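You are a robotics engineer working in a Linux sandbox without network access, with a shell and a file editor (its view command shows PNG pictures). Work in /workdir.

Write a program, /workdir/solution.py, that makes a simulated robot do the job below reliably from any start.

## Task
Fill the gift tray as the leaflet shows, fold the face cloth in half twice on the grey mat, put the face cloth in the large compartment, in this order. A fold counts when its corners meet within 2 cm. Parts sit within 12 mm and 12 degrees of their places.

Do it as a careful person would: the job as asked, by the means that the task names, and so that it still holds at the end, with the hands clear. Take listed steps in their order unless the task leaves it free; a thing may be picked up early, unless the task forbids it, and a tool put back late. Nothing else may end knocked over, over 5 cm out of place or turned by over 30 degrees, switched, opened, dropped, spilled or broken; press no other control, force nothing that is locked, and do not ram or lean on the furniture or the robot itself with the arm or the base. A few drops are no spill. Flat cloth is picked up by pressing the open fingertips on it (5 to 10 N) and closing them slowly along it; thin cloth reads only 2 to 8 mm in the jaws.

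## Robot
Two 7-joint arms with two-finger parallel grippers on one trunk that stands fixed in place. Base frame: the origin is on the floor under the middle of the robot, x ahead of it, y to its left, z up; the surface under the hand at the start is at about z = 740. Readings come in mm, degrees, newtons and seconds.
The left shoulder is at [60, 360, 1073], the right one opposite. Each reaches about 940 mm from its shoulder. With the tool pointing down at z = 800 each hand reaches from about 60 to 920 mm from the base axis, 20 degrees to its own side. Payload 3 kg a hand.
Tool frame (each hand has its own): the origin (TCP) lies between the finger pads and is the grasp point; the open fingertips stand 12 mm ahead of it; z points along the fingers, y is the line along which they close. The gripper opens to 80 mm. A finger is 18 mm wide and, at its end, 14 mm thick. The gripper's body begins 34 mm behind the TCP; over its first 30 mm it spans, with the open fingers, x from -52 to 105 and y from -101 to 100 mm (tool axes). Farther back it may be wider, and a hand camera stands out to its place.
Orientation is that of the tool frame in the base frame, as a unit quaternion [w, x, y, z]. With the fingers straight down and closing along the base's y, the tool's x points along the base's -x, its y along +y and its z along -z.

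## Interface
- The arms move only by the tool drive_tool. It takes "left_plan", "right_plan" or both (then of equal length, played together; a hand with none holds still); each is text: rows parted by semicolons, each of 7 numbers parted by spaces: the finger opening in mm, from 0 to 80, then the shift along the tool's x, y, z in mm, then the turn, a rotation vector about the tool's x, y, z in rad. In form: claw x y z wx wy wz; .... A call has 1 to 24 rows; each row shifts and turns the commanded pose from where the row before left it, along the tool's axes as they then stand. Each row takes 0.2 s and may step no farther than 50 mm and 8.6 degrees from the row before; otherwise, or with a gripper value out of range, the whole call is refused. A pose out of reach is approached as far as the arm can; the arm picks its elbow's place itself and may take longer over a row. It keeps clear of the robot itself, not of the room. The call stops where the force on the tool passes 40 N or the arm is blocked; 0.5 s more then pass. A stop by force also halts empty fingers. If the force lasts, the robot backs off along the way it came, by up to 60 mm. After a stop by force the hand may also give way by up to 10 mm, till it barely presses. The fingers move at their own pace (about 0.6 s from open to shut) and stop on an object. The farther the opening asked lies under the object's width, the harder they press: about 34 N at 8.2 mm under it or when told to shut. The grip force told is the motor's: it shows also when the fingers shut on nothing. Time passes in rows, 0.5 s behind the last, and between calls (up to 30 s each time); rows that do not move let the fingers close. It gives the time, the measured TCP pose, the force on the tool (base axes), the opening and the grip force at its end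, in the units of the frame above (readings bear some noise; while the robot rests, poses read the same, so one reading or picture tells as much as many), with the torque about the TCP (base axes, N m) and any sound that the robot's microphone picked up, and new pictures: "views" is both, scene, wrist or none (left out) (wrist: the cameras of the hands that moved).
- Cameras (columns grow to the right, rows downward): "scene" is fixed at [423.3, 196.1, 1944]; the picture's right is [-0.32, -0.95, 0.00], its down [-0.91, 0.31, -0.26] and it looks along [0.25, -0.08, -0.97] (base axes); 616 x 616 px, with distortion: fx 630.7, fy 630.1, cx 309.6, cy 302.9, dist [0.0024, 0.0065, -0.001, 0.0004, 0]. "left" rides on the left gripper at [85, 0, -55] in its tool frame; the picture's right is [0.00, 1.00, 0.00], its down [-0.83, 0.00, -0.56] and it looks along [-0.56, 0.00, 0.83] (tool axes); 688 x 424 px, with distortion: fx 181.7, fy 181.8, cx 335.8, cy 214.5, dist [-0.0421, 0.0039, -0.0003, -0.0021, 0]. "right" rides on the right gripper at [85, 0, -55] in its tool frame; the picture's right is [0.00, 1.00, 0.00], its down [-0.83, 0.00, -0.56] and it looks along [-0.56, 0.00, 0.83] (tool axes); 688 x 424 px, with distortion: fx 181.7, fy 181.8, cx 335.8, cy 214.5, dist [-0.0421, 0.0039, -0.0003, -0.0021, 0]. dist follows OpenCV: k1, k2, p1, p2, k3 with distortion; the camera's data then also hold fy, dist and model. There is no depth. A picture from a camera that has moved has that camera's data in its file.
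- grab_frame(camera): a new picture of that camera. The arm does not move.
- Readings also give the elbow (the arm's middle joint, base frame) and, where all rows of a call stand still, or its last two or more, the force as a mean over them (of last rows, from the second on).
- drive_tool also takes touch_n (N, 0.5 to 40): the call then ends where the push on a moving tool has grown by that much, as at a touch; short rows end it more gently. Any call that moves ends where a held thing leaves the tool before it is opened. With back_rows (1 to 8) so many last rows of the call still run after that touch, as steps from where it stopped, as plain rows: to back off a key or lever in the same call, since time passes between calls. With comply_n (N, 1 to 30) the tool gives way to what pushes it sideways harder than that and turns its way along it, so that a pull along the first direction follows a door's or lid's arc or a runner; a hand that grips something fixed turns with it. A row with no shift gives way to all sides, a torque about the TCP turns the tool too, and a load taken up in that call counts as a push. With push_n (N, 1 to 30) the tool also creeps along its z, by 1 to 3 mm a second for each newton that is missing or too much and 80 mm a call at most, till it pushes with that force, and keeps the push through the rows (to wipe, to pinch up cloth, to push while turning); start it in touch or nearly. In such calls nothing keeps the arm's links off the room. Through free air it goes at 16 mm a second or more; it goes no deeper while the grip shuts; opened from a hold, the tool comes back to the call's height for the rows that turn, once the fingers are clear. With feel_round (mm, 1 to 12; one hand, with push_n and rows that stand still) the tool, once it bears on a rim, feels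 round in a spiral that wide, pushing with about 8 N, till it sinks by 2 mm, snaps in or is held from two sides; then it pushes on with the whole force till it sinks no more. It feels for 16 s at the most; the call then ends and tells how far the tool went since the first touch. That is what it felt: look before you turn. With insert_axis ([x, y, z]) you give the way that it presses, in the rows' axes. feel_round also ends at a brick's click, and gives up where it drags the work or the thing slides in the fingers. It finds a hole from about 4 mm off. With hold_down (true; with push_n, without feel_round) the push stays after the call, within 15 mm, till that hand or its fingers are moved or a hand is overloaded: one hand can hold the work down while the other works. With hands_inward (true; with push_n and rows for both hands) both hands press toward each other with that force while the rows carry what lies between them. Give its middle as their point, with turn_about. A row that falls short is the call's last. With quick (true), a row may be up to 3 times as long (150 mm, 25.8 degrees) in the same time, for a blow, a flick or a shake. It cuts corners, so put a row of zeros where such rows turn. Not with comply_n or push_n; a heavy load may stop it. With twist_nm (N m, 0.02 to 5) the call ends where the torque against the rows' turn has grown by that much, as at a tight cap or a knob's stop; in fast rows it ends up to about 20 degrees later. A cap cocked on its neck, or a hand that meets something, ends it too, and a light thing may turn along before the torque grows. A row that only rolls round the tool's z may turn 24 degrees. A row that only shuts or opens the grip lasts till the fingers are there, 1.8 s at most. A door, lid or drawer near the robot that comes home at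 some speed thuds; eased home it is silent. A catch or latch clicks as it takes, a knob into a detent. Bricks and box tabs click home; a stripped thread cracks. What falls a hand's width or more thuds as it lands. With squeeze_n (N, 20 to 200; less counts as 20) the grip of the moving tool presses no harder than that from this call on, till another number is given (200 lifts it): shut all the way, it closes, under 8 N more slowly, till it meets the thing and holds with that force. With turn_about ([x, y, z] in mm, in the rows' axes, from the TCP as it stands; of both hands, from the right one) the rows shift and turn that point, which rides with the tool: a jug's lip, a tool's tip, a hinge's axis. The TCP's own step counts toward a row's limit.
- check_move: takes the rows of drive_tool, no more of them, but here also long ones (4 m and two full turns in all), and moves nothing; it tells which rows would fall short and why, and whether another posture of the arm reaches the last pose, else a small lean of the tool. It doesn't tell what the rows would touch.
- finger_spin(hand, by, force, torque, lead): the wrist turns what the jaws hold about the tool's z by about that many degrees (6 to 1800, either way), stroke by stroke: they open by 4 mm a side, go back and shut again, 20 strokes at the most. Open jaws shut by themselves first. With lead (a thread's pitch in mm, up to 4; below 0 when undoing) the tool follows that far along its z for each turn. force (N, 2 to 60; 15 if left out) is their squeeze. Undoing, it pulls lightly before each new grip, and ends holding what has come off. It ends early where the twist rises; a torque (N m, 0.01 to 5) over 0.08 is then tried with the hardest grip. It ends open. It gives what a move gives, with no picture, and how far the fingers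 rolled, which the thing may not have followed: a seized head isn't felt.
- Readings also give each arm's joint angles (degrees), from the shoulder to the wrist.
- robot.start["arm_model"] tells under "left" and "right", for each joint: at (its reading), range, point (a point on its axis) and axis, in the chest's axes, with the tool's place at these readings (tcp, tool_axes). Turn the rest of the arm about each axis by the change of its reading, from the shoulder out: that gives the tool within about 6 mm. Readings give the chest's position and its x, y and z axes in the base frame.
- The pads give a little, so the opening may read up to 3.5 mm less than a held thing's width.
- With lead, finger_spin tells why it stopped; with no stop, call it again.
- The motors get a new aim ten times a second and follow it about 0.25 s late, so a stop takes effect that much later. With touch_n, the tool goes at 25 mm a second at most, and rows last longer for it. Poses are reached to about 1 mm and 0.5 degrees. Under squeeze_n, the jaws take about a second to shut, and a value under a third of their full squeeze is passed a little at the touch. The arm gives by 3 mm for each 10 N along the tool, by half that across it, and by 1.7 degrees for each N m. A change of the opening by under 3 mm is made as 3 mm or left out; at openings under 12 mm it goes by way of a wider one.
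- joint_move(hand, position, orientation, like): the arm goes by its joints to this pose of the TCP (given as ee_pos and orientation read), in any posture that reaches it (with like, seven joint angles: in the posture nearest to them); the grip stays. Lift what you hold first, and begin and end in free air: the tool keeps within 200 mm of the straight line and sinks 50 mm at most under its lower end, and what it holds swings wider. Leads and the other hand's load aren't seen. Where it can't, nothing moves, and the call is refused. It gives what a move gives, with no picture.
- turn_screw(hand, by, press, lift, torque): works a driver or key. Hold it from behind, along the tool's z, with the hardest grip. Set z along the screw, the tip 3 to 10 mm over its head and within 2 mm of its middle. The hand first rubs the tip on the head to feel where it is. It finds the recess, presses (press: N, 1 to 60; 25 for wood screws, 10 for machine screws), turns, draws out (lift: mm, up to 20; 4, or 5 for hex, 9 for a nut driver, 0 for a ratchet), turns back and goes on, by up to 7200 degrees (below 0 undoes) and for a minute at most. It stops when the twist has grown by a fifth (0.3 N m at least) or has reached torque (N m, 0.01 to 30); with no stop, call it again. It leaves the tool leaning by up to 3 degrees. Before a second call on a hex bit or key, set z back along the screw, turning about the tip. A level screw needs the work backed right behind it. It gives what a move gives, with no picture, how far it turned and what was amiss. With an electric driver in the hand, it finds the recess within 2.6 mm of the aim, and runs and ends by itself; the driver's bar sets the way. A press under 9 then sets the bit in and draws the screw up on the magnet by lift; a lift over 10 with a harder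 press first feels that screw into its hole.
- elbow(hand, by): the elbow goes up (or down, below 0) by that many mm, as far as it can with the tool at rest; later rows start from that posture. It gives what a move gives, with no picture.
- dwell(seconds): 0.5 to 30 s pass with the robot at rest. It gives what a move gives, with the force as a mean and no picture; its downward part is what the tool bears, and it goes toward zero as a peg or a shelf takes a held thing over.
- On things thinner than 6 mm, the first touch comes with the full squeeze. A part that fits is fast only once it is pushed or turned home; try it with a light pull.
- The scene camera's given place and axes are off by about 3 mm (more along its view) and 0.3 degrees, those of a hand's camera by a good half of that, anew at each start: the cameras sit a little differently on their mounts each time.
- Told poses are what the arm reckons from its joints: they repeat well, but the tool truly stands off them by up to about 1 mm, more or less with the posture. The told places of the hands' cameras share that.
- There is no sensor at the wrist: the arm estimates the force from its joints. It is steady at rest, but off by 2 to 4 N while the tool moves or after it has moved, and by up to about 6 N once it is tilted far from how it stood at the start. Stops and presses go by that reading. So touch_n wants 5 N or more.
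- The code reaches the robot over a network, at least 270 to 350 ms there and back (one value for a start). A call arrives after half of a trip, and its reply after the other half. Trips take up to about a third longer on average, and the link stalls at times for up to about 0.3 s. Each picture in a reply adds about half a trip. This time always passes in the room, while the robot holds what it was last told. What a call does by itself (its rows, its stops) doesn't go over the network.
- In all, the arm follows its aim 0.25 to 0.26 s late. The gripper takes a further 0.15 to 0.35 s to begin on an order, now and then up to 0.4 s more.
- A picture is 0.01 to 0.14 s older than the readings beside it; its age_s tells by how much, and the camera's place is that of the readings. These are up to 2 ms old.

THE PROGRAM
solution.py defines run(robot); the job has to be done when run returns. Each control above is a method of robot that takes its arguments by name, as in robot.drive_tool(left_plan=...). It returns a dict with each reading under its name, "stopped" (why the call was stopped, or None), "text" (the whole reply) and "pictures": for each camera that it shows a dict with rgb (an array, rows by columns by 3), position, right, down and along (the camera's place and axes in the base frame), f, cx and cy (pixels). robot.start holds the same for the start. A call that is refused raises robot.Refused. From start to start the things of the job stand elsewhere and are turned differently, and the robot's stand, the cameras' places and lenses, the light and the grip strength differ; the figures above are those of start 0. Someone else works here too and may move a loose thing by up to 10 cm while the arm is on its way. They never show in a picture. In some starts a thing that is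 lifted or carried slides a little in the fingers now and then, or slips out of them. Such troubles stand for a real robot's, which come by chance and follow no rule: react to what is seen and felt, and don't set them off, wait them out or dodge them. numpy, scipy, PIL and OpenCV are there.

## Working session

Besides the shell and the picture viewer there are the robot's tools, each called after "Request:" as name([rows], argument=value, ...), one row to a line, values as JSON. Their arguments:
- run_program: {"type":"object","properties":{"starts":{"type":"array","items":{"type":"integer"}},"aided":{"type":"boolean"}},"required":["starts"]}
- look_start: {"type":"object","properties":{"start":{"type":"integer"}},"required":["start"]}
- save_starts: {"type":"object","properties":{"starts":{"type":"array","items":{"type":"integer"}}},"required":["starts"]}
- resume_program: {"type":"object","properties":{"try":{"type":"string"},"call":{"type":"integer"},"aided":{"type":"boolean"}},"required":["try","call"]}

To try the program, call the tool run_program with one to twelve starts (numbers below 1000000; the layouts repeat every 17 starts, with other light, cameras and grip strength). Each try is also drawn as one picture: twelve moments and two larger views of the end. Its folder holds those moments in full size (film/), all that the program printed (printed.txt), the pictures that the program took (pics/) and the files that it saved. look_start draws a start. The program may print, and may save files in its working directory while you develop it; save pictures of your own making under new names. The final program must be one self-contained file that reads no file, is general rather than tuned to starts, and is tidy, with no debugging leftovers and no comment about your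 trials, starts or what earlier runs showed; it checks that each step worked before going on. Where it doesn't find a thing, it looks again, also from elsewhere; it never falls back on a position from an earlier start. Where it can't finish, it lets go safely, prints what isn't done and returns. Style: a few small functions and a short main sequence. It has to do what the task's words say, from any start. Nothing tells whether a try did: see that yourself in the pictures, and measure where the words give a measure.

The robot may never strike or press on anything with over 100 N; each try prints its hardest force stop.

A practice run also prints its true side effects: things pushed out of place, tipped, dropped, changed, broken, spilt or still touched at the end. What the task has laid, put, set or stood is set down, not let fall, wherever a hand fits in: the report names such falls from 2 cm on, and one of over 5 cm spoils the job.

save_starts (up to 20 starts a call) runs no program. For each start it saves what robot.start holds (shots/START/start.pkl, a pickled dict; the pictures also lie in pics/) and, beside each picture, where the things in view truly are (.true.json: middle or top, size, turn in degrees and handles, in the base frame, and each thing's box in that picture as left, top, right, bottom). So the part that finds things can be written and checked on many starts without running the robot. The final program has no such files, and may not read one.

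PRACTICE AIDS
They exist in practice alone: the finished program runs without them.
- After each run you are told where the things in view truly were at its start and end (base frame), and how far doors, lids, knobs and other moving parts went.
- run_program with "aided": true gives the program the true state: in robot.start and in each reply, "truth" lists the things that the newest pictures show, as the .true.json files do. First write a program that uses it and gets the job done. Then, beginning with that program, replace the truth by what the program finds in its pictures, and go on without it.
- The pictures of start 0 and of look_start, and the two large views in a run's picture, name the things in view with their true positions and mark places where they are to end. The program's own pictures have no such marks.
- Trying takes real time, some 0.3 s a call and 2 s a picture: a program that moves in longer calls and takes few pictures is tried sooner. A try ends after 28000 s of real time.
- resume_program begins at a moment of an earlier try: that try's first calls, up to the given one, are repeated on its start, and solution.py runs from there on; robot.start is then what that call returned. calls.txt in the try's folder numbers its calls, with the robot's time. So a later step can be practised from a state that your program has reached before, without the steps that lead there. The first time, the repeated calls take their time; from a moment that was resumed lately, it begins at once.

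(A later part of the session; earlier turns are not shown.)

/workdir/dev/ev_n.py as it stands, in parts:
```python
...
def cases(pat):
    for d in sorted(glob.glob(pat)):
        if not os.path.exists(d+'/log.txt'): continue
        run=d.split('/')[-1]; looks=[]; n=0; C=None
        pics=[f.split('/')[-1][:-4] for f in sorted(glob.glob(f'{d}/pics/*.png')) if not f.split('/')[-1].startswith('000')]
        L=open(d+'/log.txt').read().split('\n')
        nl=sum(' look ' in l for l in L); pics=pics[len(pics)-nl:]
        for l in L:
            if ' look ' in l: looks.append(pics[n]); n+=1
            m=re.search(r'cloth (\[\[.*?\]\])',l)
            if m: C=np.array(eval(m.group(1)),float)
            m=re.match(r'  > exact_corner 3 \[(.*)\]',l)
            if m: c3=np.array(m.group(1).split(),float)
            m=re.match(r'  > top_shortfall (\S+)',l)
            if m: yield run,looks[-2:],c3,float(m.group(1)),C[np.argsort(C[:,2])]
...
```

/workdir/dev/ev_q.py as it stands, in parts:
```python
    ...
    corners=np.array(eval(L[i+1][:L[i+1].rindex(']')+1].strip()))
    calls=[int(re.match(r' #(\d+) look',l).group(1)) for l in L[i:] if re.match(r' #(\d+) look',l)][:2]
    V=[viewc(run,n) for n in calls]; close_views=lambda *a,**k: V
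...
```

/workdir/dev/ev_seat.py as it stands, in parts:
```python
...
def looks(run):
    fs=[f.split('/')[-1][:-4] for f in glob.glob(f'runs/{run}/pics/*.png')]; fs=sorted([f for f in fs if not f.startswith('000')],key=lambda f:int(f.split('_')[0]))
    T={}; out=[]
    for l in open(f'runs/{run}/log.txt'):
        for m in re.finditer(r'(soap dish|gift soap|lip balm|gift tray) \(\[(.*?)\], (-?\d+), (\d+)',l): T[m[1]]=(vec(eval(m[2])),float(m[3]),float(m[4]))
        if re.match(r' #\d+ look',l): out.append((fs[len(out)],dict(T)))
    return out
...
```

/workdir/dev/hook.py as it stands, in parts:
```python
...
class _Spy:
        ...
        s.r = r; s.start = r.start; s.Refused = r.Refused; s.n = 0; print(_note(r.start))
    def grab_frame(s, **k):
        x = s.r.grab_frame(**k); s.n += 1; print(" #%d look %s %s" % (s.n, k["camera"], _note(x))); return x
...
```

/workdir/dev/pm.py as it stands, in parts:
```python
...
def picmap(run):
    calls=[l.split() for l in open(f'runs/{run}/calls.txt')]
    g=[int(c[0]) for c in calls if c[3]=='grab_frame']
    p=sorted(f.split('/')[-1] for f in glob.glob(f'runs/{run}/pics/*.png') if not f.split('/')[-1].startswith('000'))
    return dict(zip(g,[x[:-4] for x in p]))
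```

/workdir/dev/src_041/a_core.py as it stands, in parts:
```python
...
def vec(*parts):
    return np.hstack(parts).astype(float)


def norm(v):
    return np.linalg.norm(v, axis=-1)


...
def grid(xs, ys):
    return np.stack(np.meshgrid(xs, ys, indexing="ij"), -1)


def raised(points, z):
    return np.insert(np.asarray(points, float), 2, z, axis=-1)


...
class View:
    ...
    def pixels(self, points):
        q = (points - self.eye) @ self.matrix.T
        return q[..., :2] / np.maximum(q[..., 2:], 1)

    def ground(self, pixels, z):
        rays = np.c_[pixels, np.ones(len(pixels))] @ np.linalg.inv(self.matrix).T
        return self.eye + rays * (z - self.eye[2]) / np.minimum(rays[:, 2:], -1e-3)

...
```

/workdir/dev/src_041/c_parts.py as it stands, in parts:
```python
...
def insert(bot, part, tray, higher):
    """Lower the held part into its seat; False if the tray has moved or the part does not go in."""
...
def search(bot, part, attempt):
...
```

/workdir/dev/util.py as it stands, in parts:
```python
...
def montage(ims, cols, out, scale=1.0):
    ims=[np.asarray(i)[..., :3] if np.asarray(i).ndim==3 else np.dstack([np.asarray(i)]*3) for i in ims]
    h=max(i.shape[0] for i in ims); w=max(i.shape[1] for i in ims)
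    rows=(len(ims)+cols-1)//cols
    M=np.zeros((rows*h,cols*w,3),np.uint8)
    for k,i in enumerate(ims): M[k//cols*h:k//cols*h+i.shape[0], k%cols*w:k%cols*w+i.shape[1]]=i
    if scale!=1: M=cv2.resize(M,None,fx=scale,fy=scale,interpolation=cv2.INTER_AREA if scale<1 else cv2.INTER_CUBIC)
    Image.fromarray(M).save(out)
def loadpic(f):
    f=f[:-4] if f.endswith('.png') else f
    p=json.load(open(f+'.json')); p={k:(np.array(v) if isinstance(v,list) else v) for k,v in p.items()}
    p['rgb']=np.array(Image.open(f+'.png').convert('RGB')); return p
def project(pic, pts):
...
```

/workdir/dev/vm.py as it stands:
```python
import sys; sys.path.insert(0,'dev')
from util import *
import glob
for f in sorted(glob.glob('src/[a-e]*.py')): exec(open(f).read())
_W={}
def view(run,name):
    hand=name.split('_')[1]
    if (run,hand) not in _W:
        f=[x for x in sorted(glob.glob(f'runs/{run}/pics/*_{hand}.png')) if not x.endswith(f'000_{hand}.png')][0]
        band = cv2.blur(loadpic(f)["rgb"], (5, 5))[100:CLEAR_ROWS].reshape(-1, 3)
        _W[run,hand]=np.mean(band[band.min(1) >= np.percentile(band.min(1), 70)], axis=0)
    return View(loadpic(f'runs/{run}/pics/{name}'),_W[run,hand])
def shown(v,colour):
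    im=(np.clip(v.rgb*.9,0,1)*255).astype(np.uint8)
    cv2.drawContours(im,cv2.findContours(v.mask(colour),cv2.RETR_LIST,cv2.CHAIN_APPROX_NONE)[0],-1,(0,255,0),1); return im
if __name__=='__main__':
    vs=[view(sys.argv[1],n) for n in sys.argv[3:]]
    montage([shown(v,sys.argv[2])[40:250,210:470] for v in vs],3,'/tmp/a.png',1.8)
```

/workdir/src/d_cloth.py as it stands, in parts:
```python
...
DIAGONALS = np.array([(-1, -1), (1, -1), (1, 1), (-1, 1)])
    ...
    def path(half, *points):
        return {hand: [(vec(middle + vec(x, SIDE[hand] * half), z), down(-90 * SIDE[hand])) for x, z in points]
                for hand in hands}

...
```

Request:
run_program(starts=[300,306,311,200,204,205,208,117], aided=true)

```text
start 300: the program ran to its end; ended at 435 s after 191 calls; force stops 0; side effects: none; picture: runs/042_start300/film.png
truly, at the start (base frame, mm): soap dish middle [849.0, 265.0, 752.0], turned 28.0 degrees; gift soap middle [501.0, 356.0, 752.0], turned -27.0 degrees; lip balm stick middle [601.0, 242.0, 770.0], turned 153.0 degrees; face cloth middle [642.0, -7.0, 764.0], its own corners [[631.0, 67.0, 748.0], [588.0, -22.0, 745.0], [681.0, -135.0, 745.0], [700.0, 70.0, 747.0]], 32% lying open; grey mat top [655.0, -10.0, 742.0], turned -90.0 degrees; large compartment top [578.0, -325.0, 746.0], turned -90.0 degrees; gift tray middle [625.0, -325.0, 754.0], turned -90.0 degrees; side wall middle [577.0, 432.0, 768.0], turned -90.0 degrees; side wall middle [622.0, 432.0, 768.0], turned -90.0 degrees; long divider middle [667.0, 432.0, 768.0], turned -90.0 degrees; brown mailer left inner wall middle [580.0, -554.0, 741.0], turned to -0.0 degrees (shut 90.0, open 0.0); board holder middle [645.0, 432.0, 749.0], turned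 -90.0 degrees; long divider middle [712.0, 432.0, 768.0], turned -90.0 degrees; brown mailer left wall top middle [580.0, -585.0, 741.0], turned to -0.0 degrees (shut 90.0, open 0.0); brown mailer left outer wall middle [580.0, -617.0, 741.0], turned to -0.0 degrees (shut 90.0, open 0.0); gift tray leaflet middle [949.0, -85.0, 873.0], turned -90.0 degrees
truly, at the end (base frame, mm): soap dish middle [849.0, 265.0, 752.0], turned 28.0 degrees; gift soap middle [501.0, 356.0, 752.0], turned -27.0 degrees; lip balm stick middle [601.0, 242.0, 770.0], turned 153.0 degrees; face cloth middle [582.0, -333.0, 759.0], its own corners [[523.0, -267.0, 749.0], [520.0, -276.0, 772.0], [511.0, -272.0, 761.0], [525.0, -265.0, 756.0]], 27% lying open; grey mat top [655.0, -10.0, 742.0], turned -90.0 degrees; large compartment top [578.0, -325.0, 746.0], turned -90.0 degrees; gift tray middle [625.0, -325.0, 754.0], turned -90.0 degrees; side wall middle [622.0, 432.0, 768.0], turned -90.0 degrees; side wall middle [577.0, 432.0, 768.0], turned -90.0 degrees; long divider middle [667.0, 432.0, 768.0], turned -90.0 degrees; long divider middle [712.0, 432.0, 768.0], turned -90.0 degrees; board holder middle [645.0, 432.0, 749.0], turned -90.0 degrees; thumb nut middle [495.0, 595.0, 748.0], turned -90.0 degrees; brown mailer left inner wall middle [580.0, -554.0, 741.0], turned to -0.0 degrees (shut 90.0, open 0.0); slab mould base middle [645.0, 700.0, 784.0], turned -90.0 degrees; brown mailer left outer wall middle [580.0, -617.0, 741.0], turned to -0.0 degrees (shut 90.0, open 0.0)
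truly, parts that move: brown mailer left inner wall turns from 90 (shut) to 0 (open) degrees: -0 at the start, -0 to -0 on the way, -0 at the end; brown mailer left wall top turns from 90 (shut) to 0 (open) degrees: -0 at the start, -0 to -0 on the way, -0 at the end; brown mailer left outer wall turns from 90 (shut) to 0 (open) degrees: -0 at the start, -0 to -0 on the way, -0 at the end; brown mailer left back ear turns from 90 (shut) to 0 (open) degrees: 0 at the start, 0 to 0 on the way, 0 at the end; brown mailer left lid wing turns from 90 (shut) to 0 (open) degrees: 0 at the start, 0 to 0 on the way, 0 at the end; brown mailer left front ear turns from 90 (shut) to 0 (open) degrees: -0 at the start, -0 to -0 on the way, -0 at the end; brown mailer back wall turns from 90 (shut) to 0 (open) degrees: -0 at the start, -0 to -0 on the way, -0 at the end; brown mailer front wall turns from 90 (shut) to 0 (open) degrees: 0 at the start, 0 to 0 on the way, 0 at the end
G slide 268 [[6,-268],[-5,-257]] by [[-1, -6], [6, 1]] (0.0s)
G slide 268 [[-1,-268],[-4,-258]] by [[-11, -6], [-8, -1]] (0.0s)
G fold 13 [[1,1],[-9,10]] (0.1s)
G fold 14 [[-1,4],[-12,-1],[2,-3]] (0.0s)
G short9 14 [[-1,4],[-12,-1],[2,-3]] (0.0s)
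G short12 15 [[2,2],[-12,-5],[-3,-9]] (0.0s)
REAL 778

start 306: the program ran to its end; ended at 396 s after 177 calls; force stops 0; side effects: none; picture: runs/042_start306/film.png
truly, at the start (base frame, mm): soap dish middle [870.0, 426.0, 752.0], turned -58.0 degrees; gift soap middle [736.0, 364.0, 752.0], turned -3.0 degrees; lip balm stick middle [582.0, 407.0, 770.0], turned -60.0 degrees; face cloth middle [677.0, 124.0, 764.0], its own corners [[686.0, 186.0, 746.0], [627.0, 113.0, 745.0], [721.0, -12.0, 745.0], [746.0, 189.0, 745.0]], 32% lying open; grey mat top [705.0, 90.0, 742.0], turned -90.0 degrees; large compartment top [628.0, -225.0, 746.0], turned -90.0 degrees; gift tray middle [675.0, -225.0, 754.0], turned -90.0 degrees; brown mailer left inner wall middle [630.0, -454.0, 741.0], turned to -0.0 degrees (shut 90.0, open 0.0); thumb nut middle [545.0, 695.0, 748.0], turned -90.0 degrees; brown mailer left wall top middle [630.0, -485.0, 741.0], turned to -0.0 degrees (shut 90.0, open 0.0); brown mailer left outer wall middle [630.0, -517.0, 741.0], turned to -0.0 degrees (shut 90.0, open 0.0); brown mailer left back ear middle [709.0, -528.0, 741.0], turned to 0.0 degrees (shut 90.0, open 0.0); brown mailer left front ear middle [550.0, -528.0, 741.0], turned to -0.0 degrees (shut 90.0, open 0.0)
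truly, at the end (base frame, mm): soap dish middle [870.0, 426.0, 752.0], turned -58.0 degrees; gift soap middle [736.0, 364.0, 752.0], turned -3.0 degrees; face cloth middle [636.0, -233.0, 759.0], its own corners [[570.0, -171.0, 749.0], [577.0, -168.0, 754.0], [575.0, -165.0, 759.0], [565.0, -180.0, 773.0]], 27% lying open; grey mat top [705.0, 90.0, 742.0], turned -90.0 degrees; large compartment top [628.0, -225.0, 746.0], turned -90.0 degrees; gift tray middle [675.0, -225.0, 754.0], turned -90.0 degrees; side wall middle [627.0, 532.0, 768.0], turned -90.0 degrees; side wall middle [672.0, 532.0, 768.0], turned -90.0 degrees; long divider middle [717.0, 532.0, 768.0], turned -90.0 degrees; board holder middle [695.0, 532.0, 749.0], turned -90.0 degrees; long divider middle [762.0, 532.0, 768.0], turned -90.0 degrees; brown mailer left inner wall middle [630.0, -454.0, 741.0], turned to -0.0 degrees (shut 90.0, open 0.0); brown mailer left wall top middle [630.0, -485.0, 741.0], turned to -0.0 degrees (shut 90.0, open 0.0); thumb nut middle [545.0, 695.0, 748.0], turned -90.0 degrees; brown mailer left outer wall middle [630.0, -517.0, 741.0], turned to -0.0 degrees (shut 90.0, open 0.0); brown mailer left front ear middle [550.0, -528.0, 741.0], turned to -0.0 degrees (shut 90.0, open 0.0)
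truly, parts that move: brown mailer left inner wall turns from 90 (shut) to 0 (open) degrees: -0 at the start, -0 to -0 on the way, -0 at the end; brown mailer left wall top turns from 90 (shut) to 0 (open) degrees: -0 at the start, -0 to -0 on the way, -0 at the end; brown mailer left outer wall turns from 90 (shut) to 0 (open) degrees: -0 at the start, -0 to -0 on the way, -0 at the end; brown mailer left back ear turns from 90 (shut) to 0 (open) degrees: 0 at the start, 0 to 0 on the way, 0 at the end; brown mailer left front ear turns from 90 (shut) to 0 (open) degrees: -0 at the start, -0 to -0 on the way, -0 at the end; brown mailer left lid wing turns from 90 (shut) to 0 (open) degrees: 0 at the start, 0 to 0 on the way, 0 at the end; brown mailer front wall turns from 90 (shut) to 0 (open) degrees: 0 at the start, 0 to 0 on the way, 0 at the end; brown mailer back wall turns from 90 (shut) to 0 (open) degrees: -0 at the start, -0 to -0 on the way, -0 at the end
G slide 265 [[265,-3],[264,4]] by [[-19, -7], [-9, -2]] (0.0s)
G fold 10 [[4,1],[3,10]] (0.1s)
G fold 15 [[6,8],[4,9],[-4,-4]] (0.0s)
G short14 15 [[6,8],[4,9],[-4,-4]] (0.0s)
G short14 18 [[7,3],[5,6],[-5,-9]] (0.0s)
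REAL 716

start 311: the program ran to its end; ended at 651 s after 283 calls; force stops 0; side effects: none; picture: runs/042_start311/film.png
truly, at the start (base frame, mm): soap dish middle [756.0, 278.0, 752.0], turned -27.0 degrees; gift soap middle [552.0, 339.0, 752.0], turned -72.0 degrees; lip balm stick middle [653.0, 291.0, 770.0], turned 4.0 degrees; face cloth middle [719.0, 53.0, 763.0], its own corners [[731.0, 113.0, 749.0], [664.0, 43.0, 745.0], [739.0, -88.0, 745.0], [775.0, 110.0, 745.0]], 32% lying open; grey mat top [705.0, 40.0, 742.0], turned -90.0 degrees; large compartment top [628.0, -275.0, 746.0], turned -90.0 degrees; gift tray middle [675.0, -275.0, 754.0], turned -90.0 degrees; side wall middle [627.0, 482.0, 768.0], turned -90.0 degrees; side wall middle [672.0, 482.0, 768.0], turned -90.0 degrees; long divider middle [717.0, 482.0, 768.0], turned -90.0 degrees; board holder middle [695.0, 482.0, 749.0], turned -90.0 degrees; long divider middle [762.0, 482.0, 768.0], turned -90.0 degrees; brown mailer left inner wall middle [630.0, -504.0, 741.0], turned to -0.0 degrees (shut 90.0, open 0.0)
truly, at the end (base frame, mm): soap dish middle [756.0, 278.0, 752.0], turned -27.0 degrees; gift soap middle [552.0, 339.0, 752.0], turned -72.0 degrees; lip balm stick middle [653.0, 291.0, 770.0], turned 4.0 degrees; face cloth middle [660.0, 23.0, 745.0], its own corners [[797.0, -104.0, 749.0], [788.0, 154.0, 752.0], [528.0, 156.0, 747.0], [530.0, -112.0, 750.0]], 99% lying open; grey mat top [705.0, 40.0, 742.0], turned -90.0 degrees; large compartment top [628.0, -275.0, 746.0], turned -90.0 degrees; brown mailer left inner wall middle [630.0, -504.0, 741.0], turned to -0.0 degrees (shut 90.0, open 0.0); brown mailer left wall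 top middle [630.0, -535.0, 741.0], turned to -0.0 degrees (shut 90.0, open 0.0); brown mailer left outer wall middle [630.0, -567.0, 741.0], turned to -0.0 degrees (shut 90.0, open 0.0); brown mailer left front ear middle [550.0, -578.0, 741.0], turned to -0.0 degrees (shut 90.0, open 0.0); brown mailer left back ear middle [709.0, -578.0, 741.0], turned to 0.0 degrees (shut 90.0, open 0.0); gift tray middle [675.0, -275.0, 754.0], turned -90.0 degrees; brown mailer left lid wing middle [789.0, -587.0, 741.0], turned to 0.0 degrees (shut 90.0, open 0.0); brown mailer middle [630.0, -685.0, 741.0], turned -90.0 degrees; brown mailer front wall middle [549.0, -685.0, 741.0], turned to 0.0 degrees (shut 90.0, open 0.0); side wall middle [627.0, 482.0, 768.0], turned -90.0 degrees
truly, parts that move: brown mailer left inner wall turns from 90 (shut) to 0 (open) degrees: -0 at the start, -0 to -0 on the way, -0 at the end; brown mailer left wall top turns from 90 (shut) to 0 (open) degrees: -0 at the start, -0 to -0 on the way, -0 at the end; brown mailer left outer wall turns from 90 (shut) to 0 (open) degrees: -0 at the start, -0 to -0 on the way, -0 at the end; brown mailer left back ear turns from 90 (shut) to 0 (open) degrees: 0 at the start, 0 to 0 on the way, 0 at the end; brown mailer left lid wing turns from 90 (shut) to 0 (open) degrees: 0 at the start, 0 to 0 on the way, 0 at the end; brown mailer left front ear turns from 90 (shut) to 0 (open) degrees: -0 at the start, -0 to -0 on the way, -0 at the end; brown mailer front wall turns from 90 (shut) to 0 (open) degrees: 0 at the start, 0 to 0 on the way, 0 at the end; brown mailer back wall turns from 90 (shut) to 0 (open) degrees: -0 at the start, -0 to -0 on the way, -0 at the end
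G slide 266 [[266,-5],[262,-5]] by [[-44, 9], [-18, 16]] (0.0s)
G fold 12 [[4,6],[12,2]] (0.1s)
G slide 15 [[4,6],[15,2]] by [[8, 0]] (0.0s)
G fold 37 [[4,4],[9,2],[-15,-27]] (0.0s)
G short30 37 [[4,4],[9,2],[-15,-27]] (0.0s)
G slide 34 [[6,12],[11,12],[-14,-12]] by [[0, 18]] (0.0s)
G short25 34 [[6,12],[11,12],[-14,-12]] (0.0s)
G slide 31 [[7,18],[12,20],[-14,3]] by [[-2, 18]] (0.0s)
G short16 31 [[7,18],[12,20],[-14,3]] (0.0s)
Starting over with the face cloth: the corners of the second fold do not meet
G slide 267 [[5,257],[5,267]] by [[2, -10], [-6, -8]] (0.1s)
G slide 268 [[-9,258],[-2,268]] by [[-9, -2], [-5, 0]] (0.1s)
CRASH ~~~~~~~~~~^^^^^^^^^^^^^^^^^^^^^^^^
RuntimeError: time limit
REAL 1199

start 200: the program ran to its end; ended at 431 s after 191 calls; force stops 0; side effects: none; picture: runs/042_start200/film.png
truly, at the start (base frame, mm): soap dish middle [631.0, 288.0, 752.0], turned -62.0 degrees; gift soap middle [486.0, 344.0, 752.0], turned -122.0 degrees; lip balm stick middle [753.0, 263.0, 770.0], turned -114.0 degrees; face cloth middle [648.0, 11.0, 764.0], its own corners [[644.0, 82.0, 747.0], [595.0, -4.0, 745.0], [683.0, -117.0, 745.0], [712.0, 82.0, 747.0]], 31% lying open; grey mat top [655.0, 40.0, 742.0], turned -90.0 degrees; large compartment top [578.0, -275.0, 746.0], turned -90.0 degrees; gift tray middle [625.0, -275.0, 754.0], turned -90.0 degrees; side wall middle [622.0, 482.0, 768.0], turned -90.0 degrees; side wall middle [577.0, 482.0, 768.0], turned -90.0 degrees; long divider middle [667.0, 482.0, 768.0], turned -90.0 degrees; long divider middle [712.0, 482.0, 768.0], turned -90.0 degrees; board holder middle [645.0, 482.0, 749.0], turned -90.0 degrees; brown mailer left inner wall middle [580.0, -504.0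, 741.0], turned to -0.0 degrees (shut 90.0, open 0.0); brown mailer left wall top middle [580.0, -535.0, 741.0], turned to -0.0 degrees (shut 90.0, open 0.0)
truly, at the end (base frame, mm): soap dish middle [631.0, 288.0, 752.0], turned -62.0 degrees; gift soap middle [486.0, 344.0, 752.0], turned -122.0 degrees; lip balm stick middle [753.0, 263.0, 770.0], turned -114.0 degrees; face cloth middle [582.0, -284.0, 759.0], its own corners [[515.0, -225.0, 749.0], [514.0, -231.0, 771.0], [517.0, -219.0, 763.0], [516.0, -225.0, 755.0]], 26% lying open; grey mat top [655.0, 40.0, 742.0], turned -90.0 degrees; large compartment top [578.0, -275.0, 746.0], turned -90.0 degrees; gift tray middle [625.0, -275.0, 754.0], turned -90.0 degrees; side wall middle [622.0, 482.0, 768.0], turned -90.0 degrees; side wall middle [577.0, 482.0, 768.0], turned -90.0 degrees; long divider middle [667.0, 482.0, 768.0], turned -90.0 degrees; long divider middle [712.0, 482.0, 768.0], turned -90.0 degrees; board holder middle [645.0, 482.0, 749.0], turned -90.0 degrees; brown mailer left inner wall middle [580.0, -504.0, 741.0], turned to -0.0 degrees (shut 90.0, open 0.0); thumb nut middle [495.0, 645.0, 748.0], turned -90.0 degrees; brown mailer left wall top middle [580.0, -535.0, 741.0], turned to -0.0 degrees (shut 90.0, open 0.0); brown mailer left outer wall middle [580.0, -567.0, 741.0], turned to -0.0 degrees (shut 90.0, open 0.0)
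truly, parts that move: brown mailer left inner wall turns from 90 (shut) to 0 (open) degrees: -0 at the start, -0 to -0 on the way, -0 at the end; brown mailer left wall top turns from 90 (shut) to 0 (open) degrees: -0 at the start, -0 to -0 on the way, -0 at the end; brown mailer left outer wall turns from 90 (shut) to 0 (open) degrees: -0 at the start, -0 to -0 on the way, -0 at the end; brown mailer left back ear turns from 90 (shut) to 0 (open) degrees: 0 at the start, 0 to 0 on the way, 0 at the end; brown mailer left lid wing turns from 90 (shut) to 0 (open) degrees: 0 at the start, 0 to 0 on the way, 0 at the end; brown mailer left front ear turns from 90 (shut) to 0 (open) degrees: -0 at the start, -0 to -0 on the way, -0 at the end; brown mailer back wall turns from 90 (shut) to 0 (open) degrees: -0 at the start, -0 to -0 on the way, -0 at the end; brown mailer front wall turns from 90 (shut) to 0 (open) degrees: 0 at the start, 0 to 0 on the way, 0 at the end
G slide 267 [[10,-267],[3,-252]] by [[-1, -3], [5, 1]] (0.0s)
G slide 268 [[-1,-268],[-5,-260]] by [[-8, -5], [-11, -4]] (0.0s)
G fold 8 [[3,0],[0,8]] (0.1s)
G fold 12 [[1,1],[2,8],[0,-4]] (0.0s)
G short14 12 [[1,1],[2,8],[0,-4]] (0.0s)
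G short14 12 [[1,0],[2,6],[-1,-6]] (0.0s)
REAL 779

start 204: the program ran to its end; ended at 400 s after 178 calls; force stops 0; side effects: none; picture: runs/042_start204/film.png
truly, at the start (base frame, mm): soap dish middle [870.0, 426.0, 752.0], turned -58.0 degrees; gift soap middle [736.0, 364.0, 752.0], turned -3.0 degrees; lip balm stick middle [582.0, 407.0, 770.0], turned -60.0 degrees; face cloth middle [677.0, 124.0, 764.0], its own corners [[686.0, 186.0, 746.0], [627.0, 113.0, 745.0], [721.0, -12.0, 745.0], [746.0, 189.0, 745.0]], 32% lying open; grey mat top [705.0, 90.0, 742.0], turned -90.0 degrees; large compartment top [628.0, -225.0, 746.0], turned -90.0 degrees; thumb nut middle [545.0, 695.0, 748.0], turned -90.0 degrees; gift tray middle [675.0, -225.0, 754.0], turned -90.0 degrees; side wall middle [627.0, 532.0, 768.0], turned -90.0 degrees; brown mailer left inner wall middle [630.0, -454.0, 741.0], turned to -0.0 degrees (shut 90.0, open 0.0)
truly, at the end (base frame, mm): soap dish middle [870.0, 426.0, 752.0], turned -58.0 degrees; gift soap middle [736.0, 364.0, 752.0], turned -3.0 degrees; face cloth middle [629.0, -232.0, 759.0], its own corners [[561.0, -173.0, 749.0], [568.0, -169.0, 754.0], [565.0, -165.0, 763.0], [559.0, -180.0, 773.0]], 27% lying open; grey mat top [705.0, 90.0, 742.0], turned -90.0 degrees; large compartment top [628.0, -225.0, 746.0], turned -90.0 degrees; gift tray middle [675.0, -225.0, 754.0], turned -90.0 degrees; side wall middle [627.0, 532.0, 768.0], turned -90.0 degrees; side wall middle [672.0, 532.0, 768.0], turned -90.0 degrees; long divider middle [717.0, 532.0, 768.0], turned -90.0 degrees; board holder middle [695.0, 532.0, 749.0], turned -90.0 degrees; long divider middle [762.0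, 532.0, 768.0], turned -90.0 degrees; brown mailer left inner wall middle [630.0, -454.0, 741.0], turned to -0.0 degrees (shut 90.0, open 0.0); brown mailer left wall top middle [630.0, -485.0, 741.0], turned to -0.0 degrees (shut 90.0, open 0.0); thumb nut middle [545.0, 695.0, 748.0], turned -90.0 degrees; brown mailer left outer wall middle [630.0, -517.0, 741.0], turned to -0.0 degrees (shut 90.0, open 0.0); brown mailer left front ear middle [550.0, -528.0, 741.0], turned to -0.0 degrees (shut 90.0, open 0.0)
truly, parts that move: brown mailer left inner wall turns from 90 (shut) to 0 (open) degrees: -0 at the start, -0 to -0 on the way, -0 at the end; brown mailer left wall top turns from 90 (shut) to 0 (open) degrees: -0 at the start, -0 to -0 on the way, -0 at the end; brown mailer left front ear turns from 90 (shut) to 0 (open) degrees: -0 at the start, -0 to -0 on the way, -0 at the end; brown mailer left back ear turns from 90 (shut) to 0 (open) degrees: 0 at the start, 0 to 0 on the way, 0 at the end; brown mailer left lid wing turns from 90 (shut) to 0 (open) degrees: 0 at the start, 0 to 0 on the way, 0 at the end; brown mailer left outer wall turns from 90 (shut) to 0 (open) degrees: -0 at the start, -0 to -0 on the way, -0 at the end; brown mailer front wall turns from 90 (shut) to 0 (open) degrees: 0 at the start, 0 to 0 on the way, 0 at the end; brown mailer back wall turns from 90 (shut) to 0 (open) degrees: -0 at the start, -0 to -0 on the way, -0 at the end
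G slide 263 [[261,-3],[263,-6]] by [[-25, 17], [0, 18]] (0.0s)
G fold 8 [[4,0],[-1,8]] (0.1s)
G fold 14 [[6,3],[2,5],[-4,-8]] (0.0s)
G short14 14 [[6,3],[2,5],[-4,-8]] (0.0s)
G short16 16 [[7,4],[4,8],[-2,-7]] (0.0s)
REAL 728

start 205: the program ran to its end; ended at 477 s after 208 calls; force stops 0; side effects: none; picture: runs/042_start205/film.png
truly, at the start (base frame, mm): soap dish middle [617.0, 251.0, 752.0], turned 155.0 degrees; gift soap middle [502.0, 270.0, 752.0], turned 153.0 degrees; lip balm stick middle [773.0, 238.0, 770.0], turned -96.0 degrees; face cloth middle [685.0, -49.0, 763.0], its own corners [[700.0, 23.0, 748.0], [628.0, -42.0, 745.0], [690.0, -184.0, 745.0], [762.0, 5.0, 745.0]], 32% lying open; grey mat top [655.0, -10.0, 742.0], turned -90.0 degrees; large compartment top [578.0, -325.0, 746.0], turned -90.0 degrees; gift tray middle [625.0, -325.0, 754.0], turned -90.0 degrees; side wall middle [622.0, 432.0, 768.0], turned -90.0 degrees; side wall middle [577.0, 432.0, 768.0], turned -90.0 degrees; long divider middle [667.0, 432.0, 768.0], turned -90.0 degrees; long divider middle [712.0, 432.0, 768.0], turned -90.0 degrees; board holder middle [645.0, 432.0, 749.0], turned -90.0 degrees; gift tray leaflet middle [940.0, -109.0, 873.0], turned -93.0 degrees; brown mailer left inner wall middle [580.0, -554.0, 741.0], turned to -0.0 degrees (shut 90.0, open 0.0); brown mailer left wall top middle [580.0, -585.0, 741.0], turned to -0.0 degrees (shut 90.0, open 0.0); brown mailer left outer wall middle [580.0, -617.0, 741.0], turned to -0.0 degrees (shut 90.0, open 0.0)
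truly, at the end (base frame, mm): soap dish middle [617.0, 251.0, 752.0], turned 155.0 degrees; gift soap middle [502.0, 270.0, 752.0], turned 153.0 degrees; lip balm stick middle [773.0, 238.0, 770.0], turned -96.0 degrees; face cloth middle [582.0, -333.0, 759.0], its own corners [[520.0, -271.0, 749.0], [520.0, -266.0, 755.0], [523.0, -260.0, 760.0], [522.0, -272.0, 774.0]], 26% lying open; grey mat top [655.0, -10.0, 742.0], turned -90.0 degrees; large compartment top [578.0, -325.0, 746.0], turned -90.0 degrees; gift tray middle [625.0, -325.0, 754.0], turned -90.0 degrees; side wall middle [622.0, 432.0, 768.0], turned -90.0 degrees; side wall middle [577.0, 432.0, 768.0], turned -90.0 degrees; long divider middle [667.0, 432.0, 768.0], turned -90.0 degrees; long divider middle [712.0, 432.0, 768.0], turned -90.0 degrees; board holder middle [645.0, 432.0, 749.0], turned -90.0 degrees; thumb nut middle [495.0, 595.0, 748.0], turned -90.0 degrees; brown mailer left inner wall middle [580.0, -554.0, 741.0], turned to -0.0 degrees (shut 90.0, open 0.0); brown mailer left wall top middle [580.0, -585.0, 741.0], turned to -0.0 degrees (shut 90.0, open 0.0); slab mould base middle [645.0, 700.0, 784.0], turned -90.0 degrees
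truly, parts that move: brown mailer left inner wall turns from 90 (shut) to 0 (open) degrees: -0 at the start, -0 to -0 on the way, -0 at the end; brown mailer left wall top turns from 90 (shut) to 0 (open) degrees: -0 at the start, -0 to -0 on the way, -0 at the end; brown mailer left outer wall turns from 90 (shut) to 0 (open) degrees: -0 at the start, -0 to -0 on the way, -0 at the end; brown mailer left back ear turns from 90 (shut) to 0 (open) degrees: 0 at the start, 0 to 0 on the way, 0 at the end; brown mailer left lid wing turns from 90 (shut) to 0 (open) degrees: 0 at the start, 0 to 0 on the way, 0 at the end; brown mailer left front ear turns from 90 (shut) to 0 (open) degrees: -0 at the start, -0 to -0 on the way, -0 at the end; brown mailer back wall turns from 90 (shut) to 0 (open) degrees: -0 at the start, -0 to -0 on the way, -0 at the end; brown mailer front wall turns from 90 (shut) to 0 (open) degrees: 0 at the start, 0 to 0 on the way, 0 at the end
G slide 267 [[267,-18],[258,-18]] by [[17, -6], [3, -1]] (0.0s)
G fold 9 [[-3,2],[2,9]] (0.1s)
G fold 12 [[-1,7],[1,11],[1,-1]] (0.1s)
G short12 12 [[-1,7],[1,11],[1,-1]] (0.0s)
G short14 12 [[0,5],[3,11],[2,-1]] (0.0s)
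REAL 976

start 208: the program ran to its end; ended at 413 s after 179 calls; force stops 0; side effects: none; picture: runs/042_start208/film.png
truly, at the start (base frame, mm): soap dish middle [788.0, 217.0, 752.0], turned -8.0 degrees; gift soap middle [633.0, 234.0, 752.0], turned 96.0 degrees; lip balm stick middle [593.0, 310.0, 770.0], turned 96.0 degrees; face cloth middle [763.0, 12.0, 763.0], its own corners [[795.0, 73.0, 748.0], [708.0, 30.0, 745.0], [721.0, -113.0, 745.0], [853.0, 44.0, 747.0]], 32% lying open; grey mat top [705.0, -10.0, 742.0], turned -90.0 degrees; large compartment top [628.0, -325.0, 746.0], turned -90.0 degrees; side wall middle [627.0, 432.0, 768.0], turned -90.0 degrees; gift tray middle [675.0, -325.0, 754.0], turned -90.0 degrees; side wall middle [672.0, 432.0, 768.0], turned -90.0 degrees; long divider middle [717.0, 432.0, 768.0], turned -90.0 degrees; board holder middle [695.0, 432.0, 749.0], turned -90.0 degrees; long divider middle [762.0, 432.0, 768.0], turned -90.0 degrees
truly, at the end (base frame, mm): soap dish middle [788.0, 217.0, 752.0], turned -8.0 degrees; gift soap middle [633.0, 234.0, 752.0], turned 96.0 degrees; lip balm stick middle [593.0, 310.0, 770.0], turned 96.0 degrees; face cloth middle [637.0, -333.0, 759.0], its own corners [[576.0, -263.0, 749.0], [584.0, -264.0, 755.0], [577.0, -267.0, 759.0], [565.0, -279.0, 772.0]], 27% lying open; grey mat top [705.0, -10.0, 742.0], turned -90.0 degrees; large compartment top [628.0, -325.0, 746.0], turned -90.0 degrees; gift tray middle [675.0, -325.0, 754.0], turned -90.0 degrees; side wall middle [627.0, 432.0, 768.0], turned -90.0 degrees; side wall middle [672.0, 432.0, 768.0], turned -90.0 degrees; long divider middle [717.0, 432.0, 768.0],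 turned -90.0 degrees; board holder middle [695.0, 432.0, 749.0], turned -90.0 degrees; long divider middle [762.0, 432.0, 768.0], turned -90.0 degrees; thumb nut middle [545.0, 595.0, 748.0], turned -90.0 degrees; brown mailer left inner wall middle [630.0, -554.0, 741.0], turned to -0.0 degrees (shut 90.0, open 0.0); brown mailer left wall top middle [630.0, -585.0, 741.0], turned to -0.0 degrees (shut 90.0, open 0.0); slab mould base middle [695.0, 700.0, 784.0], turned -90.0 degrees
truly, parts that move: brown mailer left inner wall turns from 90 (shut) to 0 (open) degrees: -0 at the start, -0 to -0 on the way, -0 at the end; brown mailer left wall top turns from 90 (shut) to 0 (open) degrees: -0 at the start, -0 to -0 on the way, -0 at the end; brown mailer left back ear turns from 90 (shut) to 0 (open) degrees: 0 at the start, 0 to 0 on the way, 0 at the end; brown mailer left lid wing turns from 90 (shut) to 0 (open) degrees: 0 at the start, 0 to 0 on the way, 0 at the end; brown mailer left outer wall turns from 90 (shut) to 0 (open) degrees: -0 at the start, -0 to -0 on the way, -0 at the end; brown mailer left front ear turns from 90 (shut) to 0 (open) degrees: -0 at the start, -0 to -0 on the way, -0 at the end; brown mailer front wall turns from 90 (shut) to 0 (open) degrees: 0 at the start, 0 to 0 on the way, 0 at the end; brown mailer back wall turns from 90 (shut) to 0 (open) degrees: -0 at the start, -0 to -0 on the way, -0 at the end
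G slide 265 [[265,-2],[263,-2]] by [[-22, 16], [0, 20]] (0.0s)
G fold 10 [[6,-2],[2,10]] (0.1s)
G fold 14 [[6,-1],[2,-2],[-4,-12]] (0.0s)
G short14 14 [[6,-1],[2,-2],[-4,-12]] (0.0s)
G short15 24 [[8,-1],[1,-4],[-11,-16]] (0.0s)
REAL 814

start 117: the program ran to its end; ended at 448 s after 198 calls; force stops 0; side effects: none; picture: runs/042_start117/film.png
truly, at the start (base frame, mm): soap dish middle [679.0, 305.0, 752.0], turned -142.0 degrees; gift soap middle [551.0, 291.0, 752.0], turned -106.0 degrees; lip balm stick middle [935.0, 211.0, 770.0], turned 36.0 degrees; face cloth middle [687.0, 95.0, 764.0], its own corners [[714.0, 154.0, 746.0], [633.0, 110.0, 745.0], [655.0, -39.0, 745.0], [758.0, 121.0, 745.0]], 31% lying open; grey mat top [655.0, 40.0, 742.0], turned -90.0 degrees; large compartment top [578.0, -275.0, 746.0], turned -90.0 degrees; gift tray middle [625.0, -275.0, 754.0], turned -90.0 degrees; side wall middle [577.0, 482.0, 768.0], turned -90.0 degrees; side wall middle [622.0, 482.0, 768.0], turned -90.0 degrees; long divider middle [667.0, 482.0, 768.0], turned -90.0 degrees; board holder middle [645.0, 482.0, 749.0], turned -90.0 degrees; long divider middle [712.0, 482.0, 768.0], turned -90.0 degrees; brown mailer left inner wall middle [580.0, -504.0, 741.0], turned to -0.0 degrees (shut 90.0, open 0.0); brown mailer left wall top middle [580.0, -535.0, 741.0], turned to -0.0 degrees (shut 90.0, open 0.0)
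truly, at the end (base frame, mm): soap dish middle [679.0, 305.0, 752.0], turned -142.0 degrees; gift soap middle [551.0, 291.0, 752.0], turned -106.0 degrees; lip balm stick middle [935.0, 211.0, 770.0], turned 36.0 degrees; face cloth middle [576.0, -274.0, 759.0], its own corners [[515.0, -210.0, 755.0], [511.0, -203.0, 766.0], [502.0, -219.0, 772.0], [512.0, -221.0, 749.0]], 27% lying open; grey mat top [655.0, 40.0, 742.0], turned -90.0 degrees; large compartment top [578.0, -275.0, 746.0], turned -90.0 degrees; gift tray middle [625.0, -275.0, 754.0], turned -90.0 degrees; side wall middle [622.0, 482.0, 768.0], turned -90.0 degrees; side wall middle [577.0, 482.0, 768.0], turned -90.0 degrees; long divider middle [667.0, 482.0, 768.0], turned -90.0 degrees; long divider middle [712.0, 482.0, 768.0], turned -90.0 degrees; board holder middle [645.0, 482.0, 749.0], turned -90.0 degrees; brown mailer left inner wall middle [580.0, -504.0, 741.0], turned to -0.0 degrees (shut 90.0, open 0.0); thumb nut middle [495.0, 645.0, 748.0], turned -90.0 degrees; brown mailer left wall top middle [580.0, -535.0, 741.0], turned to -0.0 degrees (shut 90.0, open 0.0); slab mould base middle [645.0, 750.0, 784.0], turned -90.0 degrees
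truly, parts that move: brown mailer left inner wall turns from 90 (shut) to 0 (open) degrees: -0 at the start, -0 to -0 on the way, -0 at the end; brown mailer left wall top turns from 90 (shut) to 0 (open) degrees: -0 at the start, -0 to -0 on the way, -0 at the end; brown mailer left outer wall turns from 90 (shut) to 0 (open) degrees: -0 at the start, -0 to -0 on the way, -0 at the end; brown mailer left back ear turns from 90 (shut) to 0 (open) degrees: 0 at the start, 0 to 0 on the way, 0 at the end; brown mailer left lid wing turns from 90 (shut) to 0 (open) degrees: 0 at the start, 0 to 0 on the way, 0 at the end; brown mailer left front ear turns from 90 (shut) to 0 (open) degrees: -0 at the start, -0 to -0 on the way, -0 at the end; brown mailer back wall turns from 90 (shut) to 0 (open) degrees: -0 at the start, -0 to -0 on the way, -0 at the end; brown mailer lid turns from 90 (shut) to 0 (open) degrees: -0 at the start, -0 to -0 on the way, -0 at the end
G slide 269 [[5,-266],[5,-269]] by [[-12, 11], [-1, 13]] (0.0s)
G fold 11 [[4,3],[-1,11]] (0.1s)
G fold 20 [[5,2],[4,0],[8,-18]] (0.0s)
G short28 20 [[5,2],[4,0],[8,-18]] (0.0s)
G slide 17 [[8,15],[7,15],[6,0]] by [[-1, 18]] (0.0s)
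G short18 17 [[8,15],[7,15],[6,0]] (0.0s)
G short22 23 [[2,10],[-2,13],[-9,-9]] (0.0s)
G slide 18 [[3,11],[-1,18],[-10,2]] by [[-2, 15]] (0.0s)
G short16 18 [[3,11],[-1,18],[-10,2]] (0.0s)
REAL 844
```

```bash
cd /workdir && cat > dev/cset.py <<'E'
import sys,re,ast; sys.path.insert(0,'dev')
from vm import *
np.set_printoptions(precision=1,suppress=True,linewidth=200)
def picmap(run):
    g=[int(l.split()[0]) for l in open(f'runs/{run}/calls.txt') if l.split()[3]=='grab_frame']
    p=sorted((f.split('/')[-1][:-4] for f in glob.glob(f'runs/{run}/pics/*.png')),key=lambda n:int(n.split('_')[0]))[3:]
    return dict(zip(g,p))
def samples(run):
    """stage (0 flat,1 half,2 quarter,3 tray), index, measured corner, true corners near it (low to high), view names"""
    pm=picmap(run); looks=[]; C=None; out=[]
    for l in open(f'runs/{run}/log.txt'):
        m=re.match(r' #(\d+) look',l)
        if m: looks.append(int(m.group(1)))
        m=re.search(r'cloth (\[\[.*?\]\]) ([\d.]+)',l)
        if m: C=np.array(ast.literal_eval(m.group(1)),float); op=float(m.group(2))
        m=re.match(r'  > exact_corner (\d) \[(.*?)\]',l)
        if m:
            c=vec([float(x) for x in m.group(2).split()]); near=C[norm(C[:,:2]-c)<60]; near=near[np.argsort(near[:,2])]
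            stage=0 if op>.8 else 1 if op>.4 else 3 if C[:,2].min()>747.5 else 2
            if len(near) and all(k in pm for k in looks[-2:]): out.append(dict(run=run,stage=stage,index=int(m.group(1)),c=c,true=near,names=[pm[k] for k in looks[-2:]]))
    return out
def allsamples(pats):
    return [s for p in pats for r in sorted(glob.glob('runs/'+p)) if glob.glob(r+'/log.txt') for s in samples(r.split('/')[-1])]
def crop(s,k,size=200,half=45):
    v=view(s['run'],s['names'][k]); pic=loadpic(f"runs/{s['run']}/pics/{s['names'][k]}")
    z=s['true'][-1,2]+3; st=np.linspace(half,-half,size); c=s['c']-DIAGONALS[s['index']]*12
    pts=raised(c+grid(st,st),z); uv=project(pic,pts).astype(np.float32)
    im=cv2.remap(pic['rgb'],uv[...,0],uv[...,1],cv2.INTER_CUBIC); im=np.uint8(np.clip(im*(215/np.percentile(im[...,1],70)),0,255))
    for t,col in zip(s['true'],[(255,0,0),(255,160,0),(0,0,255),(255,0,255)]):
        g=v.ground(v.pixels(t[None]),z)[0]; cv2.circle(im,(int((half-(g[1]-c[1]))*size/2/half),int((half-(g[0]-c[0]))*size/2/half)),2,col,-1)
    cv2.putText(im,s['run'].replace('_start',' '),(2,10),0,.35,(255,255,0)); return im
if __name__=='__main__':
    S=[s for s in allsamples(sys.argv[2:]) if str(s['stage']) in sys.argv[1]]
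    montage([crop(s,k) for s in S[:20] for k in (0,1)],8,'/tmp/a.png')
E
python3 dev/cset.py 3 '042*' '040_start20[2789]'; grep -E "notch|^G short" runs/042_start208/log.txt; awk '/> flatten/{f=1} f' runs/042_start311/log.txt | grep -E "cloth \[\[|exact_corner|^G|misfit|notch|shortfall" | sed -E 's/^( #[0-9]+).*(cloth \[\[.*)/\1 \2/' | cut -c1-170 | head -22;  grep -B45 -m1 "> flatten" runs/042_start311/log.txt | grep -E "cloth \[\[|exact_corner|misfit" | sed -E 's/^( #[0-9]+).*(cloth \[\[.*)/\1 \2/'
```

```text
G short14 14 [[6,-1],[2,-2],[-4,-12]] (0.0s)
  > notch 10.2 (0.0s)
G short15 24 [[8,-1],[1,-4],[-11,-16]] (0.0s)
  > notch 7.5 (0.0s)
 #94 cloth [[530,153,745],[765,144,763],[763,-115,748],[531,-113,745]] 0.9 770.0
 #95 cloth [[530,153,746],[560,154,768],[562,-105,753],[530,-113,745]] 0.5 768.0
 #96 cloth [[530,153,745],[534,159,752],[533,-105,762],[521,-107,745]] 0.49 763.0
G fold 12 [[4,6],[12,2]] (0.1s)
  > misfit 7.9 (0.0s)
  > exact_corner 3 [529.6 158.8] (0.1s)
  > exact_corner 2 [664.  152.9] (0.1s)
  > exact_corner 0 [ 520.8 -108.9] (0.1s)
  > exact_corner 1 [ 655.8 -114.7] (0.1s)
 #130 cloth [[530,153,745],[534,159,752],[538,-106,763],[522,-108,745]] 0.49 765.0
G slide 15 [[4,6],[15,2]] by [[8, 0]] (0.0s)
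  > exact_corner 0 [ 521.3 -109.7] (0.1s)
  > exact_corner 1 [ 657.8 -114.7] (0.1s)
 #145 cloth [[530,153,745],[534,157,752],[542,-93,764],[533,-100,747]] 0.46 766.0
 #146 cloth [[530,153,745],[534,157,752],[539,116,781],[538,104,788]] 0.27 799.0
 #147 cloth [[530,153,745],[534,157,753],[539,155,760],[515,126,768]] 0.28 786.0
G fold 37 [[4,4],[9,2],[-15,-27]] (0.0s)
  > misfit 11.1 (0.0s)
  > exact_corner 3 [529.5 157.1] (0.1s)
  > top_shortfall 29.5
G short30 37 [[4,4],[9,2],[-15,-27]] (0.0s)
 #164 cloth [[530,154,745],[536,165,754],[540,164,761],[519,142,766]] 0.28 782.0
  > misfit 27.5 (0.0s)
 #59 cloth [[529,153,746],[795,148,749],[793,-118,747],[532,-115,745]] 0.98 755.0
  > misfit 8.7 (0.0s)
  > exact_corner 0 [ 528.5 -114. ] (0.1s)
  > exact_corner 1 [ 796.5 -118. ] (0.1s)
  > exact_corner 2 [797.7 149.3] (0.1s)
  > exact_corner 3 [528.5 153. ] (0.1s)
```

View /tmp/a.png

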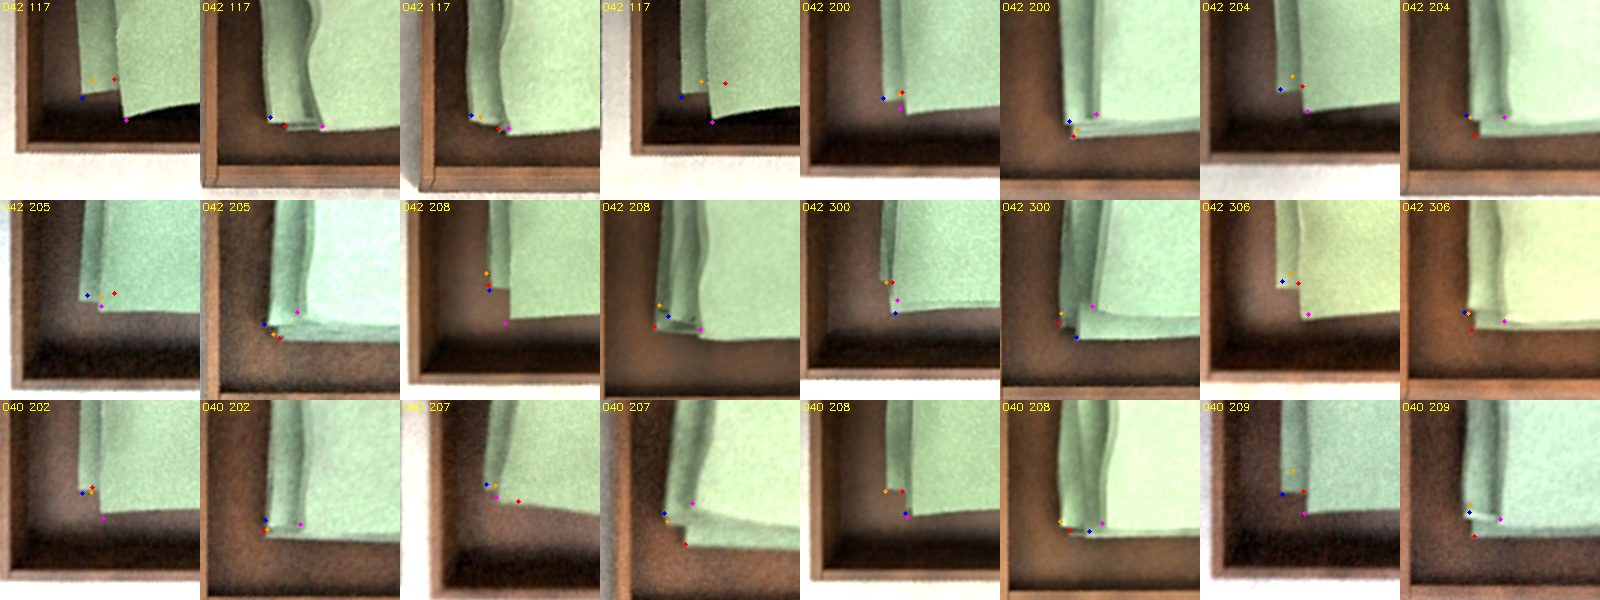

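```bash
cd /workdir && python3 - <<'E'
import sys; sys.path.insert(0,'dev')
from cset import *
S=[s for s in allsamples(['034*','039*','040*','042*']) if s['stage']==1 and s['index'] in (0,3) and len(s['true'])==2]
S.sort(key=lambda s:s['true'][1,0]-s['true'][0,0])
print(len(S),[int(s['true'][1,0]-s['true'][0,0]) for s in S])
P=S[:8]+S[-12:]
for s in P: print(s['run'],s['index'],s['true'][1]-s['true'][0])
montage([crop(s,k) for s in P for k in (0,1)],8,'/tmp/a.png')
E
```

```text
60 [-27, -20, -18, -11, -9, -9, -8, -6, -6, -5, -5, -3, -3, -2, -2, -2, -1, -1, -1, -1, -1, -1, -1, -1, -1, 0, 0, 0, 0, 0, 0, 0, 1, 1, 1, 1, 2, 2, 2, 2, 2, 2, 2, 2, 3, 3, 3, 3, 3, 4, 4, 4, 4, 4, 6, 7, 12, 13, 16, 17]
040_start205 0 [-27.  17.   7.]
040_start200 0 [-20.  13.  12.]
034_start117 0 [-18.  12.  11.]
040_start109 0 [-11.  11.   9.]
040_start200 0 [-9.  7. 13.]
042_start300 0 [-9. 10. 15.]
034_start117 0 [-8.  8. 11.]
040_start109 3 [-6. -3.  5.]
042_start306 0 [ 3. 10. 16.]
034_start116 3 [4. 4. 5.]
042_start117 3 [4. 3. 7.]
042_start204 3 [4. 0. 6.]
042_start306 3 [4. 1. 6.]
042_start311 3 [4. 6. 7.]
042_start208 3 [ 6. -2.  6.]
034_start115 0 [7. 1. 4.]
042_start311 0 [12.  2. 17.]
040_start209 3 [13.  7.  6.]
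042_start311 0 [16.  2. 18.]
040_start209 3 [17.  5.  7.]
```

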